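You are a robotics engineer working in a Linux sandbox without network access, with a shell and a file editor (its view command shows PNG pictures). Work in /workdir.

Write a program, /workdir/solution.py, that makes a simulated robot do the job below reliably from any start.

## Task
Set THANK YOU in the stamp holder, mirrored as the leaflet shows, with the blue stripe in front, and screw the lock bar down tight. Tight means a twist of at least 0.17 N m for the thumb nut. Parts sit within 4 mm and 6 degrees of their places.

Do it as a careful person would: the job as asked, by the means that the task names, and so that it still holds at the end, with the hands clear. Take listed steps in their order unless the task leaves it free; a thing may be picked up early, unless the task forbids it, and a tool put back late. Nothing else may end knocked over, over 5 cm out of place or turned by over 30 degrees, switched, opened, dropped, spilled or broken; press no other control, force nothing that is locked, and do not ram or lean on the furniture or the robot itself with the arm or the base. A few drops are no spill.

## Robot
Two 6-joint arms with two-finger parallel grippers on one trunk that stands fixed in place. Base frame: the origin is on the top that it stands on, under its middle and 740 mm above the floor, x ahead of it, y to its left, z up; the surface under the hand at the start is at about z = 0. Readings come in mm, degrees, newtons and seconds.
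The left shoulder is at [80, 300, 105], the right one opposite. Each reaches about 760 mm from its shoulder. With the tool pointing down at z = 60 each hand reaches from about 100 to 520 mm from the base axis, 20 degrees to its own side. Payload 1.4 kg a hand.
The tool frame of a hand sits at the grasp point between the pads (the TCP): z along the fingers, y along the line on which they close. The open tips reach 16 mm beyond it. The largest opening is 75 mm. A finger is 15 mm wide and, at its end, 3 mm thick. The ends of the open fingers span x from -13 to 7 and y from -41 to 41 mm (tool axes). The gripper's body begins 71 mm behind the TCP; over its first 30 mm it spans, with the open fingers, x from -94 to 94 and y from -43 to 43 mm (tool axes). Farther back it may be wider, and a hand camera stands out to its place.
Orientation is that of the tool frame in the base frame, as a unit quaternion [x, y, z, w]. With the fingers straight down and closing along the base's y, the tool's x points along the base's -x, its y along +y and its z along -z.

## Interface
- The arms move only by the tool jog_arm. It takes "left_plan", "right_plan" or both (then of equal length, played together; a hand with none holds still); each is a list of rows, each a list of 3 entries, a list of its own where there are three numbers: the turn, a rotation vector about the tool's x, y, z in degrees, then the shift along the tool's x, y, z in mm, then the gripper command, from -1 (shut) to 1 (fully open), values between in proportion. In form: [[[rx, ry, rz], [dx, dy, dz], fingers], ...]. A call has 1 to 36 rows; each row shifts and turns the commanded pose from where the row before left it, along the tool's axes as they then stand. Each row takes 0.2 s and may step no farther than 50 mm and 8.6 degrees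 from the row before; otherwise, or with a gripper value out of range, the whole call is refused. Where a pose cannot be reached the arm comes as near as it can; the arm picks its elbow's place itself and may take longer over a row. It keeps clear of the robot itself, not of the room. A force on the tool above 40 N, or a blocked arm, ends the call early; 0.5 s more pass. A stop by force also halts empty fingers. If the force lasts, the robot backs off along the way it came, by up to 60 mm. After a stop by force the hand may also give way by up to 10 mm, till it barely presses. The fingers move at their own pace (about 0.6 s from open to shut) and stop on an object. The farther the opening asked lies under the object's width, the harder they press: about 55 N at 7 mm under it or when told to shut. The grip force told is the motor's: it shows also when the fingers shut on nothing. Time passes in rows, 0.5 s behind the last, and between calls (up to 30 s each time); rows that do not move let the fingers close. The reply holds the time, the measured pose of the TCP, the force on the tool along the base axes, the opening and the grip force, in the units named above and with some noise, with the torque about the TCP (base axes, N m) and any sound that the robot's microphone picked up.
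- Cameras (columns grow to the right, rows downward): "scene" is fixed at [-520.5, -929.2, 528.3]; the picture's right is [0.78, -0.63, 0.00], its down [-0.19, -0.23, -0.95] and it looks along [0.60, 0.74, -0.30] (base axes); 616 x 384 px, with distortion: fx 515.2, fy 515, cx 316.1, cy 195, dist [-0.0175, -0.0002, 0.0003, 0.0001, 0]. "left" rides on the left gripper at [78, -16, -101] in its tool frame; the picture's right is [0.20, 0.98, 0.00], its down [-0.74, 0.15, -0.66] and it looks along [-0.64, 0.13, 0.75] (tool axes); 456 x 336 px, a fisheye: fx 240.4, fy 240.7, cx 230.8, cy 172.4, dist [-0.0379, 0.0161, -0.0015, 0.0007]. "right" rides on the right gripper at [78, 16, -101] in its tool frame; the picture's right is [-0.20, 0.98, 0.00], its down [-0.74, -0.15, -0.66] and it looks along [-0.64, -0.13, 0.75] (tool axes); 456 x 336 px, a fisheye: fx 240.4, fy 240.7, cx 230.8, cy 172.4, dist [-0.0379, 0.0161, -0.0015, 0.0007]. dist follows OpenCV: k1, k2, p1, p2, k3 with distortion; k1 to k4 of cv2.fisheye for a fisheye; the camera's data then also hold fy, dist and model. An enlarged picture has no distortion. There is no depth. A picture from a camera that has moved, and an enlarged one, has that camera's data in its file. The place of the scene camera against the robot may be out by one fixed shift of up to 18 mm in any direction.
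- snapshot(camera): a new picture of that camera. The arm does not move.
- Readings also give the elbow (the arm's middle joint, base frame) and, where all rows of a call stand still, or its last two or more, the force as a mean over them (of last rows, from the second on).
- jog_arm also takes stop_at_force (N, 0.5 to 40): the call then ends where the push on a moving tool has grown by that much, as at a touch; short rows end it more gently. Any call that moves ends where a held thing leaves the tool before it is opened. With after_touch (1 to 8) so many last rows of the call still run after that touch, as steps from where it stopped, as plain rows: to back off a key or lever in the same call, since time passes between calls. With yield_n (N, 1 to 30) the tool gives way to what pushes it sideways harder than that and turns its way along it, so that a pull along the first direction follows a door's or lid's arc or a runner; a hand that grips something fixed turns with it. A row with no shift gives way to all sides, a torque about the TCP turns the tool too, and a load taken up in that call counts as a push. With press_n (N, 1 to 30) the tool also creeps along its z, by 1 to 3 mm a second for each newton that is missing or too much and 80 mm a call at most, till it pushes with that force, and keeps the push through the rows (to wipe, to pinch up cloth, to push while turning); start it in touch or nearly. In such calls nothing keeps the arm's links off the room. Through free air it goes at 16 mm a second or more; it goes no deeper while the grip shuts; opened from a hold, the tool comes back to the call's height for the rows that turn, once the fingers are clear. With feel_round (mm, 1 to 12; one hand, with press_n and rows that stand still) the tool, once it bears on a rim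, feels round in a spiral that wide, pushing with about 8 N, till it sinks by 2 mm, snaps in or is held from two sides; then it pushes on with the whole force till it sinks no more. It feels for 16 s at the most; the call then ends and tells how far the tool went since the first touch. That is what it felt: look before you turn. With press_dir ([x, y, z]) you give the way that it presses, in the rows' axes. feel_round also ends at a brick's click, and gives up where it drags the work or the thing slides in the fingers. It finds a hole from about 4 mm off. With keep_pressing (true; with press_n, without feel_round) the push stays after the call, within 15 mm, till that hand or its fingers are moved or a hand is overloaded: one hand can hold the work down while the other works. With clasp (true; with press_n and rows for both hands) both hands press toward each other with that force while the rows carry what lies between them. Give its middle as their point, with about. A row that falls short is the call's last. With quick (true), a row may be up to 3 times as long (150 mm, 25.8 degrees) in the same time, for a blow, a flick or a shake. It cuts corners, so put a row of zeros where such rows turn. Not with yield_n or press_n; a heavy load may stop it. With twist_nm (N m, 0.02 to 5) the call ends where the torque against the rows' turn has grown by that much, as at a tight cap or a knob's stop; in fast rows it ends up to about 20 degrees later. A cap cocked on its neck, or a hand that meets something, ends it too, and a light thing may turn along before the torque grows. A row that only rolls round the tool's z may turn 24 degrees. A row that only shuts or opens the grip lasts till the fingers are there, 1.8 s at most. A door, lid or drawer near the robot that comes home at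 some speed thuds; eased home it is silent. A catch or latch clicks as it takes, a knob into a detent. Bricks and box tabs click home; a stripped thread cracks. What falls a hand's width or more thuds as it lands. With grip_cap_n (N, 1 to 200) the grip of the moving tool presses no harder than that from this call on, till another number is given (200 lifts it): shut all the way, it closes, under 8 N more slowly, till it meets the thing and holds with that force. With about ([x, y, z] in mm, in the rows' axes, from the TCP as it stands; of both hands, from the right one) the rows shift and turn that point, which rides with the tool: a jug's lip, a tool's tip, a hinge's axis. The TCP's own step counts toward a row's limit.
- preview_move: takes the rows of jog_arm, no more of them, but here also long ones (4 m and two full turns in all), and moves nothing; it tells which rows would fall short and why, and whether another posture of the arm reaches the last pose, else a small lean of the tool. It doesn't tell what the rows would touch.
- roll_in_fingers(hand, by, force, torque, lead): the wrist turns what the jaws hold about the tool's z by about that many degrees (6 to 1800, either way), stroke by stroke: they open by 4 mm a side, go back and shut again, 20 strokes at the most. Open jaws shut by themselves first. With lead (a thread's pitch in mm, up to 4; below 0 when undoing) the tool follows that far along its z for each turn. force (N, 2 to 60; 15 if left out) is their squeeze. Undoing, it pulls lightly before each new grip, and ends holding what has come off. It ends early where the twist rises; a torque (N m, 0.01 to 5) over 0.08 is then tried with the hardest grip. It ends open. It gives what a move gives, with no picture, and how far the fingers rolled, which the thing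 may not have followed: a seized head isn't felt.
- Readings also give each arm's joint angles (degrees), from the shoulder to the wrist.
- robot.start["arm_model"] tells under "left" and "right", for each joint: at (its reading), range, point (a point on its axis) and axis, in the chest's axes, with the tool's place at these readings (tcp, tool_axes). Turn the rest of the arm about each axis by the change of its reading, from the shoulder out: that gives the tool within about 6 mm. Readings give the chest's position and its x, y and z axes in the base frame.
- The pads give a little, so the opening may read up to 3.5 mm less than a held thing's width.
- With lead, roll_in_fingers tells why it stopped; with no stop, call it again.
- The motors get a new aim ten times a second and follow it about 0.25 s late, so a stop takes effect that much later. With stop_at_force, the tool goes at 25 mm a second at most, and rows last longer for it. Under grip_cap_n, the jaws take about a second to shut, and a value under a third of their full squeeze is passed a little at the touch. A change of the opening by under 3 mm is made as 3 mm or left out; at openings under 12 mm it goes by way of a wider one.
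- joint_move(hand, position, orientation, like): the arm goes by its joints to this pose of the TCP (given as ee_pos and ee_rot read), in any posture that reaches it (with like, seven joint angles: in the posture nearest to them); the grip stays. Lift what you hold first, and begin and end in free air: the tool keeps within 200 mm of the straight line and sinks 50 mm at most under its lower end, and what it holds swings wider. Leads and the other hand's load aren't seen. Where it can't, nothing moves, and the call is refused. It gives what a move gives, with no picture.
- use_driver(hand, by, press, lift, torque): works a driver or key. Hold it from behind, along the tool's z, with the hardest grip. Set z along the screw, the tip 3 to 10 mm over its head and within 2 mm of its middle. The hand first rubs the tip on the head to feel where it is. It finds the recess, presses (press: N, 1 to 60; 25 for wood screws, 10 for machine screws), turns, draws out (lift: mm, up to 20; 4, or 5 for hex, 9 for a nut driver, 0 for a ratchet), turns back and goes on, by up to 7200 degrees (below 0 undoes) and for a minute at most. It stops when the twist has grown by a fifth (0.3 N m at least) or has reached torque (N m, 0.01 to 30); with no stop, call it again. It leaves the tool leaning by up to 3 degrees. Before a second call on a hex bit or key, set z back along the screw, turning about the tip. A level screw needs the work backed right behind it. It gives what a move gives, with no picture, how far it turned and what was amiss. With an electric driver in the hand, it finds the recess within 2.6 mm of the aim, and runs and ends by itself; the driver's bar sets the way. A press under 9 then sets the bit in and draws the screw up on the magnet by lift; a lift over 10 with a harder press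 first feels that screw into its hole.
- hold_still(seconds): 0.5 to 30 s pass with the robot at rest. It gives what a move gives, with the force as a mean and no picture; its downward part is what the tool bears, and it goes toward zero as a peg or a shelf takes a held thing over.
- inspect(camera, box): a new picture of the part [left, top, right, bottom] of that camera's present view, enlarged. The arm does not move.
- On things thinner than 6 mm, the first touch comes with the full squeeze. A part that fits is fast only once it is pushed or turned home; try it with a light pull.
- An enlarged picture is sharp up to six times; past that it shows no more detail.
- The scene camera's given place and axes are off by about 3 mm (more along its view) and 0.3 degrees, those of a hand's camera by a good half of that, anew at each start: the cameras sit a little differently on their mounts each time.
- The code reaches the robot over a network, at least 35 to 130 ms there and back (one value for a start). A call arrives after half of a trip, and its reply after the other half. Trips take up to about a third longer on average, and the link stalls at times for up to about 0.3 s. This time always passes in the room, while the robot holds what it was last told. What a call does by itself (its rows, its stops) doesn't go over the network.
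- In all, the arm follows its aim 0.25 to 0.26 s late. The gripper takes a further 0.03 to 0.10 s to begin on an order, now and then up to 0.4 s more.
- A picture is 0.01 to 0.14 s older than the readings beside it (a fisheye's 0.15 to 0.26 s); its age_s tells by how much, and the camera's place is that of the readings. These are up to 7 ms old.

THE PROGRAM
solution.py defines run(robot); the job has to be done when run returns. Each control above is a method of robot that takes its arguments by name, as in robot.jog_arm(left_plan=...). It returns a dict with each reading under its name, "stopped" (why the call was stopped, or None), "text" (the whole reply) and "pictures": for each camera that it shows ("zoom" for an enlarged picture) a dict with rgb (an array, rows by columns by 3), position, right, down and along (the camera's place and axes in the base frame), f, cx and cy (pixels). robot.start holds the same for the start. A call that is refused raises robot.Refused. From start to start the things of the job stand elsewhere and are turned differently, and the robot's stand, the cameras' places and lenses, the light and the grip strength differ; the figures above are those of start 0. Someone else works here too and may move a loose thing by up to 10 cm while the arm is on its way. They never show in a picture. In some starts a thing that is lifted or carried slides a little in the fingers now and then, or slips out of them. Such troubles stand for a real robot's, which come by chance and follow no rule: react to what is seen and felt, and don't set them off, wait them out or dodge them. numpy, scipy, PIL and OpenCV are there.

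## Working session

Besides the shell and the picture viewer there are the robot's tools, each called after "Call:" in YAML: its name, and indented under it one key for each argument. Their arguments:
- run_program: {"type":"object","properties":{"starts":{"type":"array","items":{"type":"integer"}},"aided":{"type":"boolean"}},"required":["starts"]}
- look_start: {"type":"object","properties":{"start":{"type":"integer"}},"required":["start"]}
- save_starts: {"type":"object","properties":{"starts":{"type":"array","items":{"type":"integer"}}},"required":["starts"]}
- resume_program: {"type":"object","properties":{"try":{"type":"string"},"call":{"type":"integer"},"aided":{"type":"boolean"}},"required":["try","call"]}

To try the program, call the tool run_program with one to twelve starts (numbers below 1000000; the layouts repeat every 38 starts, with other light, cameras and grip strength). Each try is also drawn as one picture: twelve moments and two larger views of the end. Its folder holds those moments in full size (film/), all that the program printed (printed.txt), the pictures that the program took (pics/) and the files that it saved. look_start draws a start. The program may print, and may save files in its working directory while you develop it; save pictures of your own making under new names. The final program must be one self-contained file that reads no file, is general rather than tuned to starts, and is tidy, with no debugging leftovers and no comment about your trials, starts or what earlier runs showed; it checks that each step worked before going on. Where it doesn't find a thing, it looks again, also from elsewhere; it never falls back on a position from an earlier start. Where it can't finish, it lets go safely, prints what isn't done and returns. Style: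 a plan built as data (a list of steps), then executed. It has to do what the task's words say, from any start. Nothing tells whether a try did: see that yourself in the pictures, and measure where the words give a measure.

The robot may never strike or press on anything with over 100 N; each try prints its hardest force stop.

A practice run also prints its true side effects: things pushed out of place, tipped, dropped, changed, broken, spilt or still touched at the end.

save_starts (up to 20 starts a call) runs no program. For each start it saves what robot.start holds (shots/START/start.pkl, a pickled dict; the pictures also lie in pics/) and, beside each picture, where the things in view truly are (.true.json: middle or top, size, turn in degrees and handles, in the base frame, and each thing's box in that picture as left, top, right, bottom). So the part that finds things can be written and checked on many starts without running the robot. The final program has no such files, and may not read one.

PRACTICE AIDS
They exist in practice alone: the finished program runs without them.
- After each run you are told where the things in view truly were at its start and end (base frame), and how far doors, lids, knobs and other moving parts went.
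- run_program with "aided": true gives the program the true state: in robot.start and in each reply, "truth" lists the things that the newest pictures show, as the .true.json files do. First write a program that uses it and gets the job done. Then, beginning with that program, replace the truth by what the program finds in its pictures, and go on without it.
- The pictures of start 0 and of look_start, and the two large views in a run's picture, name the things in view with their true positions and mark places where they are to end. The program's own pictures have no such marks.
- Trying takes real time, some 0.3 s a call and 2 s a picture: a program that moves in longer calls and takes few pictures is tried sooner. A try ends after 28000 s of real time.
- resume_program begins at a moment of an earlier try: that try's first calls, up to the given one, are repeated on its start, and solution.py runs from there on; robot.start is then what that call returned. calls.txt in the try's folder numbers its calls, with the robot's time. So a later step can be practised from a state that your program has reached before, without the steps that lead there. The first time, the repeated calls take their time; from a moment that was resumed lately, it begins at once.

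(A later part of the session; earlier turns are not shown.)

```bash
cd /workdir; wc -l dev/parts/*.py; cat solution.py; free -m
```

```text
  153 dev/parts/10_geometry.py
  234 dev/parts/20_view.py
  149 dev/parts/30_shapes.py
  152 dev/parts/40_find.py
   81 dev/parts/50_calibration.py
  231 dev/parts/60_arm.py
  101 dev/parts/70_table.py
  139 dev/parts/75_plan.py
  152 dev/parts/80_look.py
  377 dev/parts/85_job.py
   50 dev/parts/90_run.py
 1819 total
import sys; sys.path.insert(0,'/workdir/dev')
import prog, tracer
run=tracer.traced(prog)
               total        used        free      shared  buff/cache   available
Mem:            3984         349        3559          13         301        3634
Swap:              0           0           0
```

```bash
cd /workdir; cat dev/parts/10_geometry.py dev/parts/20_view.py dev/parts/30_shapes.py
```

```text
"""Set THANK YOU in the stamp holder and screw the lock bar down.

Lengths are in mm and angles in degrees; a pose is a 4 x 4 matrix.
"""
import contextlib
import functools
import itertools
from dataclasses import dataclass

import cv2
import numpy as np
from scipy import ndimage
from scipy.linalg import block_diag
from scipy.spatial.transform import Rotation


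class Trouble(Exception):
    """A step did not work."""


# ---------------------------------------------------------------- geometry

def rot_x(angle):
    c, s = np.cos(np.radians(angle)), np.sin(np.radians(angle))
    return np.array([[1, 0, 0], [0, c, -s], [0, s, c]])


def rot_y(angle):
    c, s = np.cos(np.radians(angle)), np.sin(np.radians(angle))
    return np.array([[c, 0, s], [0, 1, 0], [-s, 0, c]])


def rot_z(angle):
    c, s = np.cos(np.radians(angle)), np.sin(np.radians(angle))
    return np.array([[c, -s, 0], [s, c, 0], [0, 0, 1]])


def pose(rotation=None, position=(0, 0, 0)):
    result = np.eye(4)
    if rotation is not None:
        result[:3, :3] = rotation
    result[:3, 3] = position
    return result


def shift(x=0.0, y=0.0, z=0.0):
    return pose(None, (x, y, z))


def flat(x, y, yaw, z=0.0):
    return pose(rot_z(yaw), (x, y, z))


def inv(a):
    return pose(a[:3, :3].T, -a[:3, :3].T @ a[:3, 3])


def apply(a, points):
    return np.asarray(points, float) @ a[:3, :3].T + a[:3, 3]


def from_vector(v):
    """Pose from a rotation vector followed by a shift."""
    return pose(cv2.Rodrigues(np.radians(np.array(v[:3], float)))[0], v[3:6])


def to_vector(a):
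    return np.r_[np.degrees(Rotation.from_matrix(a[:3, :3]).as_rotvec()), a[:3, 3]]


def blend(a, b, share):
    turn = to_vector(inv(a) @ b)[:3] * share
    return pose(a[:3, :3] @ from_vector(np.r_[turn, 0, 0, 0])[:3, :3], a[:3, 3] + share * (b[:3, 3] - a[:3, 3]))


def yaw_of(a):
    return np.degrees(np.arctan2(a[1, 0] - a[0, 1], a[0, 0] + a[1, 1]))


def tilt_of(a):
    return np.degrees(np.arccos(np.clip(a[2, 2], -1, 1)))


def wrap(angle, period=360.0):
    return (angle + period / 2) % period - period / 2


def norm(v, axis=None):
    return np.linalg.norm(v, axis=axis)


def apart(a, b):
    """Distance of two poses along the table."""
    return norm(a[:2, 3] - b[:2, 3])


def corners(low, high):
    return np.array(list(itertools.product(*zip(low, high))), float)


def jacobian(function, x, step=1e-3):
    value = function(x)
    return value, np.array([(function(x + step * unit) - value) / step for unit in np.eye(len(x))]).T


# -------------------------------------------------------------- kinematics

SIDES = {"left": 1, "right": -1}
UPPER_ARM, FOREARM, FOREARM_BEND, WRIST = 264.0, 252.24, 13.76, 74.0
TOOL = np.array([44.0, 0.0, 166.4])
SHOULDER = np.array([20.0, 0.0, 105.0])
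JOINT_LOW = np.array([-148, -88, 2, -88, 2, -118.0])
JOINT_HIGH = np.array([173, 118, 175, 88, 178, 118.0])


def arm_foot(side):
    return np.array([60.0, 300.0 * side, 0.0])


def forward(side, q):
    swing, pitch = rot_z(-side * q[0]), rot_y(q[1] + q[2] + q[3])
    wrist = (SHOULDER + UPPER_ARM * rot_y(q[1])[:, 2] + FOREARM * rot_y(q[1] + q[2] - FOREARM_BEND)[:, 2]
             + WRIST * pitch[:, 2])
    rotation = swing @ pitch @ rot_x(-side * (q[4] - 90)) @ rot_z(-side * q[5])
    return pose(rotation, arm_foot(side) + swing @ wrist + rotation @ TOOL)


def inverse(side, tool):
    """Joint angles for a tool pose, or None beyond the arm's length."""
    wrist = tool[:3, 3] - tool[:3, :3] @ TOOL - arm_foot(side)
    swing = np.degrees(np.arctan2(wrist[1], wrist[0]))
    m = rot_z(-swing) @ tool[:3, :3]
    sideways = -np.degrees(np.arcsin(np.clip(m[1, 2], -1, 1)))
    pitch = np.degrees(np.arctan2(m[0, 2], m[2, 2])) % 360
    roll = np.degrees(np.arctan2(m[1, 0], m[1, 1]))
    x, _, z = rot_z(-swing) @ wrist - SHOULDER - WRIST * rot_y(pitch)[:, 2]
    cosine = (x * x + z * z - UPPER_ARM ** 2 - FOREARM ** 2) / (2 * UPPER_ARM * FOREARM)
    if abs(cosine) > 1:
        return None
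    bend = np.arccos(cosine)
    shoulder = np.degrees(np.arctan2(x, z) - np.arctan2(FOREARM * np.sin(bend), UPPER_ARM + FOREARM * cosine))
    elbow = np.degrees(bend) + FOREARM_BEND
    return np.array([-side * swing, shoulder, elbow, pitch - shoulder - elbow, 90 - side * sideways, -side * roll])


def joint_room(q):
    """How far the joint nearest to its end is from it."""
    return -99.0 if q is None else min((q - JOINT_LOW).min(), (JOINT_HIGH - q).min())


def tool_down(x, y, z, yaw, lean=0.0):
    """Fingers down, the camera looking along yaw; lean tips the fingers that way."""
    return pose(rot_z(yaw) @ rot_y(180 - lean), (x, y, z))
# ---------------------------------------------------------------- pictures

# A finger along the tool's z: where, its edges in x, and its thickness.
FINGER = [(16, -7, 6, 3), (-10, -19, 8, 8), (-30, -29, 10, 15), (-50, -45, 13, 24), (-72, -94, 18, 34)]
PALM = corners((-94, -47, -100), (16, 47, -68))


def camera_pose(picture):
    axes = np.array([picture["right"], picture["down"], picture["along"]]).T
    return pose(Rotation.from_matrix(axes).as_matrix(), picture["position"])


def project(picture, points):
    """Pixels of points given in the camera's axes."""
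    centre = picture["cx"], picture["cy"]
    if picture.get("model") != "fisheye":
        return points[..., :2] / np.maximum(points[..., 2:], 1e-3) * picture["f"] + centre
    radius = np.maximum(norm(points[..., :2], -1), 1e-9)
    angle = np.arctan2(radius, points[..., 2])
    angle = angle * (1 + sum(k * angle ** (2 * i + 2) for i, k in enumerate(picture["dist"])))
    return points[..., :2] * (angle / radius)[..., None] * (picture["f"], picture["fy"]) + centre


def sample(image, pixels, smooth=cv2.INTER_LINEAR):
    grid = pixels.reshape(-1, pixels.shape[-2], 2).astype(np.float32)
    values = cv2.remap(image, grid, None, smooth, borderMode=cv2.BORDER_REPLICATE)
    return values.reshape(pixels.shape[:-1] + image.shape[2:])


class View:
    """A picture of a hand's camera; camera() gives the best known pose that it was taken from."""

    def __init__(self, picture, camera, tool, width):
        self.picture, self.camera, self.tool, self.width = picture, camera, tool, width
        self.f = picture["f"]
        self.size = np.array(picture["rgb"].shape[1::-1])
        self.rgb = cv2.GaussianBlur(picture["rgb"].astype(np.float32), (0, 0), 0.7) + 8
        self.grain = 2.5 * np.median(abs(np.log(self.rgb[2:, :, 1] / self.rgb[:-2, :, 1])))
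        self.hand = self.hand_mask(2.5, 2.5)

    def pixels(self, points):
        return project(self.picture, points)

    def fill(self, mask, points):
        """Mark the outline of a convex body given in the camera's axes."""
        outline = np.clip(self.pixels(points), -5000, 5000).round().astype(np.int32)
        cv2.fillConvexPoly(mask, cv2.convexHull(outline), 1)

    def blank(self):
        return np.zeros(self.size[::-1], np.uint8)

    def hand_mask(self, margin, inward):
        mask = self.blank()
        for side, sections in itertools.product((-1, 1), zip(FINGER, FINGER[1:])):
            self.fill(mask, apply(self.tool, [[x, side * (self.width / 2 + y), z + margin]
                                              for z, back, front, thick in sections
                                              for x in (back - margin, front + margin)
                                              for y in (-inward, thick + margin)]))
        self.fill(mask, apply(self.tool, PALM))
        return mask

    def shows(self, pixels):
        index = np.clip(pixels.round().astype(int), 0, self.size - 1)
        return (pixels > 2).all(-1) & (pixels < self.size - 3).all(-1) & (self.hand[index[..., 1], index[..., 0]] == 0)


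class Plan:
    """A square of a level plane as one view shows it, redrawn from straight above."""

    def __init__(self, view, centre, half, z, step):
        self.view, self.z, self.step, self.origin = view, z, step, np.array(centre[:2]) - half
        ticks = np.arange(0, 2 * half, step)
        x, y = np.meshgrid(self.origin[0] + ticks, self.origin[1] + ticks)
        self.points = np.dstack([x, y, np.full_like(x, z)])
        pixels = view.pixels(apply(inv(view.camera()), self.points))
        self.seen = view.shows(pixels)
        self.log = np.log(sample(view.rgb, pixels))
        self.red, self.green, self.blue = np.moveaxis(self.log, -1, 0)
        self.warmth = self.red - self.blue

    def level(self, image, share=50):
        return np.percentile(image[self.seen], share) if self.seen.any() else 0.0

    def disc(self, radius):
        return cv2.getStructuringElement(cv2.MORPH_ELLIPSE, (2 * round(radius / self.step) + 1,) * 2)

    def blobs(self, mask, least, most):
        """The points of each connected part of a mask whose area lies between these bounds."""
        count, labels, stats, _ = cv2.connectedComponentsWithStats((mask & self.seen).astype(np.uint8))
        return [self.points[labels == k][:, :2] for k in range(1, count)
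                if least < stats[k, cv2.CC_STAT_AREA] * self.step ** 2 < most]


def strip_of(points):
    """Pose, length and width of the narrowest rectangle round level points."""
    (x, y), (a, b), angle = cv2.minAreaRect(points.astype(np.float32))
    return flat(x, y, angle if a > b else angle + 90), max(a, b), min(a, b)


# ------------------------------------------------- fitting shapes to edges

# How the logarithms of red, green and blue change across an edge, going outward; the last entry
# is 1 where the change may have either sign.
PLATE, BLUE, RIM = (2.3, .3, -1.7, 0), (.5, .1, -.5, 0), (.33, .34, .33, 0)
WOOD, BRASS, INK, FOLD = (-1, 0, 1, 0), (-.5, 0, .5, 0), (0, .5, 0, 0), (.33, .34, .33, 1)


def edge_points(points, along, outward, look):
    """One row for each point of an edge: place, direction, outward direction and look."""
    return np.hstack([points] + [np.broadcast_to(part, (len(points), np.shape(part)[-1])) for part in (along, outward, look)])


def straight_edge(a, b, outward, look, step, trim=1.2):
    a, b = np.array(a, float), np.array(b, float)
    length = norm(b - a)
    along = (b - a) / length
    return edge_points(a + np.linspace(trim, length - trim, max(3, int(length / step)))[:, None] * along, along, outward, look)


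def box_edges(low, high, eye, outline, fold, steps, chamfer=0.0):
    """The edges of a box that can be seen from eye; its top edges may have a chamfer."""
    ends, edges = np.array([low, high], float), []
    for axis, first, second in itertools.product(range(3), (0, 1), (0, 1)):
        i, j = (axis + 1) % 3, (axis + 2) % 3
        a, faces = ends[0].copy(), np.eye(3)[[i, j]] * [[2 * first - 1], [2 * second - 1]]
        a[[i, j]] = ends[first, i], ends[second, j]
        run, step = (ends[1] - ends[0]) * np.eye(3)[axis], steps[axis]
        facing = faces @ (eye - a) / norm(eye - a)
        lines = a - faces * (chamfer if faces[:, 2].max() > 0 else 0)
        if facing.min() <= 0 < facing.max():
            a = lines[abs(facing).argmax()]
            edges.append(straight_edge(a, a + run, faces.sum(0), outline, step))
        elif facing.min() > 0.15 and fold:
            edges += [straight_edge(b, b + run, faces.sum(0), fold, 2 * step) for b in lines]
    return edges


def round_edge(centre, radius, outward, look, count):
    angles = np.linspace(0, 2 * np.pi, count, endpoint=False)
    radial = np.c_[np.cos(angles), np.sin(angles), np.zeros(count)]
    return edge_points(centre + radius * radial, np.cross((0, 0, 1), radial), outward * radial, look)


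def hidden(points, eye, boxes):
    """Which points have one of the boxes (pose, low corner, high corner) between them and the eye."""
    result = np.zeros(len(points), bool)
    for place, low, high in boxes:
        start = apply(inv(place), points)
        ray = apply(inv(place), eye) - start + 1e-9
        a, b = (low - start) / ray, (high - start) / ray
        result |= np.maximum(np.minimum(a, b).max(1), 0) < np.minimum(np.maximum(a, b).min(1), 1)
    return result


def search_edges(view, place, edges, reach):
    """Look across each edge point.

    Gives how far off, in pixels, the likeliest edges lie and how clear they are, how a turn and
    shift of the shape would move the point across, and whether it is in view.
    """
    local = apply(place, edges[:, :3])
    pixels = view.pixels(local)
    along, outward = (view.pixels(local + .1 * edges[:, k:k + 3] @ place[:3, :3].T) - pixels for k in (3, 6))
    along /= norm(along, 1)[:, None] + 1e-9
    normal = along[:, ::-1] * (1, -1)
    normal *= np.sign((outward * normal).sum(1) + 1e-12)[:, None]
    offsets = np.arange(-2 * reach - 3, 2 * reach + 4) / 2
    grid = pixels[:, None] + offsets[:, None] * normal[:, None]
    profile = sum(sample(view.rgb, grid + k * along[:, None], cv2.INTER_CUBIC) for k in (-2, 0, 2)) / 3
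    level = ndimage.uniform_filter1d(profile, 25, axis=1, mode="nearest")[:, 2:-2]
    response = np.einsum("nkc,nc->nk", (profile[:, 4:] - profile[:, :-4]) / level, edges[:, 9:12])
    response = np.where(edges[:, 12:] > 0, abs(response), response)
    free = view.shows(grid[:, 2:-2])
    in_view = free[:, free.shape[1] // 2] & (local[:, 2] > 10)
    before, middle, after = response[:, :-2], response[:, 1:-1], response[:, 2:]
    peaks = np.where((middle >= before) & (middle > after) & free[:, :-2] & free[:, 2:], middle, 0)
    offsets = offsets[3:-3] + np.clip((before - after) / np.minimum(before - 2 * middle + after, -1e-9) / 4, -.5, .5)
    best = np.arange(len(edges))[:, None], np.argsort(-peaks)[:, :4]
    strength = np.maximum(peaks[best] - view.grain, 0) * in_view[:, None]
    depth = np.maximum(local[:, 2:], 10)
    slope = np.c_[normal, -(normal * local[:, :2]).sum(1, keepdims=True) / depth] * view.f / depth @ place[:3, :3]
    return offsets[best], strength / (strength + .06), np.c_[np.radians(np.cross(edges[:, :3], slope)), slope], in_view


@dataclass
class Sight:
    """A shape as one view shows it."""
    pose: np.ndarray        # in the camera's axes
    cov: np.ndarray         # of a turn and a shift in the shape's own axes
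    score: float            # how well its edges in view were found, from 0 to 1
    shown: float            # share of its edges that are in view
    surprise: float = 0.0


def fit_once(view, shape, start, guess, reach, prior, covers, random):
    place = start
    scale = view.f / max(guess[2, 3], 50)
    slack = max(.8, shape.rough * scale)
    for pixels, count in zip(np.geomspace(max(reach * scale, 3 * slack), 3 * slack, 4), (64, 32, 12, 1)):
        edges = shape.edges(inv(place)[:3, 3])
        total = len(edges)
        edges = edges[~hidden(apply(place, edges[:, :3]), np.zeros(3), covers)]
        if len(edges) < 10:
            return Sight(guess, np.eye(6), 0.0, 0.0)
        offsets, clarity, slope, in_view = search_edges(view, place, edges, round(pixels))
        squares = (slope[:, :, None] * slope[:, None]).reshape(-1, 36)
        drift = to_vector(inv(guess) @ place)
        tries = random.multivariate_normal(np.zeros(6), np.linalg.inv(
            (in_view @ squares).reshape(6, 6) * 24 / (in_view.sum() + 1) / pixels ** 2 + prior), count)
        tries[0] = 0
        for width in np.geomspace(max(pixels / 5, slack), max(pixels / 15, slack), 6):
            miss = offsets - (tries @ slope.T)[..., None]
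            match = clarity * np.exp(-.5 * (miss / width) ** 2)
            miss, match = np.take_along_axis(miss, match.argmax(2)[..., None], 2)[..., 0], match.max(2)
            info = (match @ squares).reshape(-1, 6, 6) / width ** 2
            pull = (match * miss) @ slope / width ** 2 - (drift + tries) @ prior
            tries += np.linalg.solve(info + prior, pull[..., None])[..., 0]
        best = (match.sum(1) - ((drift + tries) ** 2 @ prior).sum(1)).argmax()
        place = place @ from_vector(tries[best])
    ray = np.r_[0, 0, 0, inv(place)[:3, 3] * shape.depth_error]
    cov = (np.linalg.inv(info[best] / 2 + np.eye(6) * 1e-6) + np.outer(ray, ray)
           + np.diag(np.r_[shape.turn_error, .14, .14, .14] ** 2))
    return Sight(place, cov, match[best].sum() / max(in_view.sum(), 10), in_view.sum() / total)


def fit_shape(view, shape, guess, reach, spread, covers=(), starts=1):
    """Fit a shape, guessed in the camera's axes and up to reach mm off; covers are boxes that may hide it."""
    random = np.random.default_rng(0)
    prior = np.diag(1 / np.array(spread, float) ** 2)
    best = fit_once(view, shape, guess, guess, reach, prior, covers, random)
    for k in range(1, starts):
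        start = (guess if k % 2 else best.pose) @ from_vector(random.normal(size=6) * spread / 2)
        best = max(best, fit_once(view, shape, start, guess, reach, prior, covers, random), key=lambda s: s.score * s.shown)
    return best
# ------------------------------------------------------- the things' shapes

# The holder's origin is on the table under the middle of its rib; x runs along the rib, and the
# blue stripe lies toward -y.
FLOOR, RIB_TOP, WALL_TOP = 12.0, 17.85, 22.65
POCKET_END, POCKET_INNER, POCKET_OUTER = 51.1, 9.0, 34.07
LAST_LANE = 38.7     # a block passes the end wall safely with its middle no farther out
STUD_X, STUD_TOP = 72.0, 42.0
THREAD_TOP, PITCH = 36.0, 1.0   # a nut drops onto its stud till its foot is this high


def box(low, high, place=np.eye(4), inset=0.0):
    return place, np.minimum(low, high) + inset, np.maximum(low, high) - inset


class Holder:
    rough, depth_error, turn_error = .2, .001, (.1, .1, .1)
    low, high = (-90, -51.8, 2), (90, 44.85, FLOOR)
    stripe_middle = -46.5
    parts = ([box(low, high, inset=.25), box((-82.7, -POCKET_INNER, 0), (82.7, POCKET_INNER, RIB_TOP), inset=.25)]
             + [box((-57, s * POCKET_OUTER, 0), (57, s * 39.8, WALL_TOP), inset=.25) for s in (-1, 1)]
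             + [box((t * POCKET_END, s * POCKET_INNER, 0), (t * 57, s * 39.8, WALL_TOP), inset=.25)
                for s in (-1, 1) for t in (-1, 1)]
             + [box((s * STUD_X - 5, -5, 0), (s * STUD_X + 5, 5, STUD_TOP)) for s in (-1, 1)])

    def __init__(self):
        step, (x, front, back, z) = 4, (40.05, -50.45, -42.6, 12.7)
        end, inner, outer, top = POCKET_END, POCKET_INNER, POCKET_OUTER, WALL_TOP
        lines = [((-x, front, z), (x, front, z), (0, -1, 0), BLUE), ((-x, back, z), (x, back, z), (0, 1, 0), BLUE)]
        for s in (-1, 1):
            lines += [((s * x, front, z), (s * x, back, z), (s, 0, 0), BLUE),
                      ((-end, s * outer, top), (end, s * outer, top), (0, s, 0), RIM),
                      ((-57, s * 39.8, top), (57, s * 39.8, top), (0, -s, 0), FOLD),
                      ((-82.7, s * inner, RIB_TOP), (82.7, s * inner, RIB_TOP), (0, -s, 0), RIM),
                      ((s * 82.7, -inner, RIB_TOP), (s * 82.7, inner, RIB_TOP), (-s, 0, 0), FOLD)]
            for t in (-1, 1):
                lines += [((t * end, s * inner, top), (t * end, s * outer, top), (t, 0, 0), RIM),
                          ((t * 57, s * inner, top), (t * 57, s * 39.8, top), (-t, 0, 0), FOLD)]
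        self.lines = np.vstack([straight_edge(*line, step) for line in lines])

    def edges(self, eye):
        edges = np.vstack(box_edges(self.low, self.high, eye, PLATE, FOLD, (4, 4, 4)) + [self.lines])
        return edges[~hidden(edges[:, :3], eye, self.parts)]


HOLDER = Holder()

# The middle lines of each letter's strokes, as seen on its block from above.
RING = [(5.6 * np.cos(t), 7.1 * np.sin(t)) for t in np.linspace(0, 2 * np.pi, 25)]
BOWL = [(5.5 * np.cos(t), -1.8 - 5.4 * np.sin(t)) for t in np.linspace(0, np.pi, 13)]
STROKES = {
    "T": [[(-7, 7), (7, 7)], [(0, 7), (0, -8.5)]],
    "H": [[(-5.5, -8.5), (-5.5, 8.5)], [(5.5, -8.5), (5.5, 8.5)], [(-5.5, 0), (5.5, 0)]],
    "A": [[(-6.1, -8.1), (0, 8.1), (6.1, -8.1)], [(-4, -3.2), (4, -3.2)]],
    "N": [[(-5.7, -8.5), (-5.7, 8.5)], [(5.7, -8.5), (5.7, 8.5)], [(-5.3, -7.7), (5.3, 7.7)]],
    "K": [[(5.7, -8.5), (5.7, 8.5)], [(-6.1, 7.7), (4.8, -1.9)], [(-6.1, -7.7), (1.2, 1.2)]],
    "Y": [[(0, -8.5), (0, -.7)], [(-6.2, 7.6), (0, -.7), (6.2, 7.6)]],
    "O": [RING + RING[1:2]],
    "U": [[(5.5, 8.5)] + BOWL + [(-5.5, 8.5)]],
    "V": [[(-6.1, 8.1), (0, -8.1), (6.1, 8.1)]],
    "E": [[(5.7, -8.5), (5.7, 8.5)], [(-7, 7), (5.7, 7)], [(-4.5, 0), (5.7, 0)], [(-7, -7), (5.7, -7)]],
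    "L": [[(5.7, -8.5), (5.7, 8.5)], [(-7, -7), (5.7, -7)]],
}
STROKE_WIDTH = 3.0


def glyph_outlines(name):
    """Polygons that together cover a glyph."""
    if name == "heart":
        t = np.linspace(0, 2 * np.pi, 60)
        y = 13 * np.cos(t) - 5 * np.cos(2 * t) - 2 * np.cos(3 * t) - np.cos(4 * t)
        return [np.c_[7.8 * np.sin(t) ** 3, .495 * y + 1.2]]
    outlines = []
    for line in map(np.array, STROKES[name]):
        across = np.diff(line, axis=0)[:, ::-1] * (1.0, -1.0)
        across *= STROKE_WIDTH / 2 / norm(across, 1)[:, None]
        outlines += [np.array([a + n, b + n, b - n, a - n]) for a, b, n in zip(line, line[1:], across)]
        outlines += [np.array([p + m, p + n, p - m, p - n]) for p, m, n in zip(line[1:], across, across[1:])]
    return outlines


class Block:
    """A wooden block with a raised glyph, upright toward +y; its origin is the middle of its foot."""
    rough, depth_error, turn_error = .2, .005, (.5, .5, .5)
    low, high = (-10, -12, 0), (10, 12, 30)
    relief = 33.0
    grips, grip_height, lean = (0, 90, 180, 270), 23, 10
    raster, half = 10, 16

    def __init__(self, name):
        self.name = name
        self.turns = 2 if name in ("H", "N", "O") else 1
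        self.mask = np.zeros((2 * self.half * self.raster + 1,) * 2, np.uint8)
        for outline in glyph_outlines(name):
            cv2.fillPoly(self.mask, [((outline + self.half) * self.raster).round().astype(np.int32)], 1)
        rim = np.vstack([c[::10, 0] for c in cv2.findContours(self.mask, cv2.RETR_LIST, cv2.CHAIN_APPROX_NONE)[0]])
        slope = np.dstack(np.gradient(cv2.GaussianBlur(self.mask.astype(np.float32), (0, 0), 5))[::-1])[rim[:, 1], rim[:, 0]]
        straight = norm(slope, 1) > .92 * np.median(norm(slope, 1))
        self.rim = rim[straight] / self.raster - self.half
        self.outward = -slope[straight] / norm(slope[straight], 1)[:, None]

    def inked(self, points):
        index = np.clip(((points + self.half) * self.raster).round().astype(int), 0, len(self.mask) - 1)
        return self.mask[index[..., 1], index[..., 0]] > 0

    def edges(self, eye):
        edges = box_edges(self.low, self.high, eye, WOOD, FOLD, (1.2, 1.2, 1.2), .5)
        if eye[2] > self.relief + 5:
            facing = ((eye[:2] - self.rim) * self.outward).sum(1) > 0
            z = np.where(facing, self.high[2], self.relief)
            run = (eye[:2] - self.rim) / (eye[2] - z)[:, None]
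            heights = np.linspace(self.high[2], self.relief, 6)[:, None] - z
            clear = ~self.inked(self.rim + .5 * self.outward + heights[..., None] * run).any(0)
            outward = np.c_[self.outward, np.zeros(len(z))]
            edges.append(edge_points(np.c_[self.rim, z], np.cross((0, 0, 1), outward), outward, INK)[clear])
        return np.vstack(edges)


class Bar:
    """The lock bar, with its length along x."""
    name, turns = "bar", 2
    rough, depth_error, turn_error = .2, .012, (2.5, 1, .2)
    low, high = (-82.2, -8.75, 0), (82.2, 8.75, 12)
    hole = 3.75
    grips, grip_height, lean = (0,), 12, 5

    def edges(self, eye):
        return np.vstack(box_edges(self.low, self.high, eye, INK, None, (5, .8, 1.5), .7)
                         + [round_edge((s * STUD_X, 0, self.high[2]), self.hole, 1, FOLD, 20) for s in (-1, 1)])


class Nut:
    """A knurled thumb nut."""
    name, turns = "nut", 12
    rough, depth_error, turn_error = .4, .01, (2, 2, 1000)
    low, high = (-12.5, -12.5, 0), (12.5, 12.5, 13)
    radius, hole, boss = 12.2, 3.2, 3.6
    grips, grip_height, lean = (0,), 11.5, 0

    def edges(self, eye):
        top = round_edge((0, 0, self.high[2]), self.radius, 1, BRASS, 48)
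        foot = round_edge((0, 0, self.boss), self.radius, 1, BRASS, 48)
        facing = ((eye - top[:, :3]) * top[:, 6:9]).sum(1) > 0
        top[facing, 9:] = FOLD
        return np.vstack([top, foot[facing], round_edge((0, 0, self.high[2]), self.hole, 1, FOLD, 20)])


BLOCKS = {name: Block(name) for name in list(STROKES) + ["heart"]}
BAR, NUT = Bar(), Nut()
```

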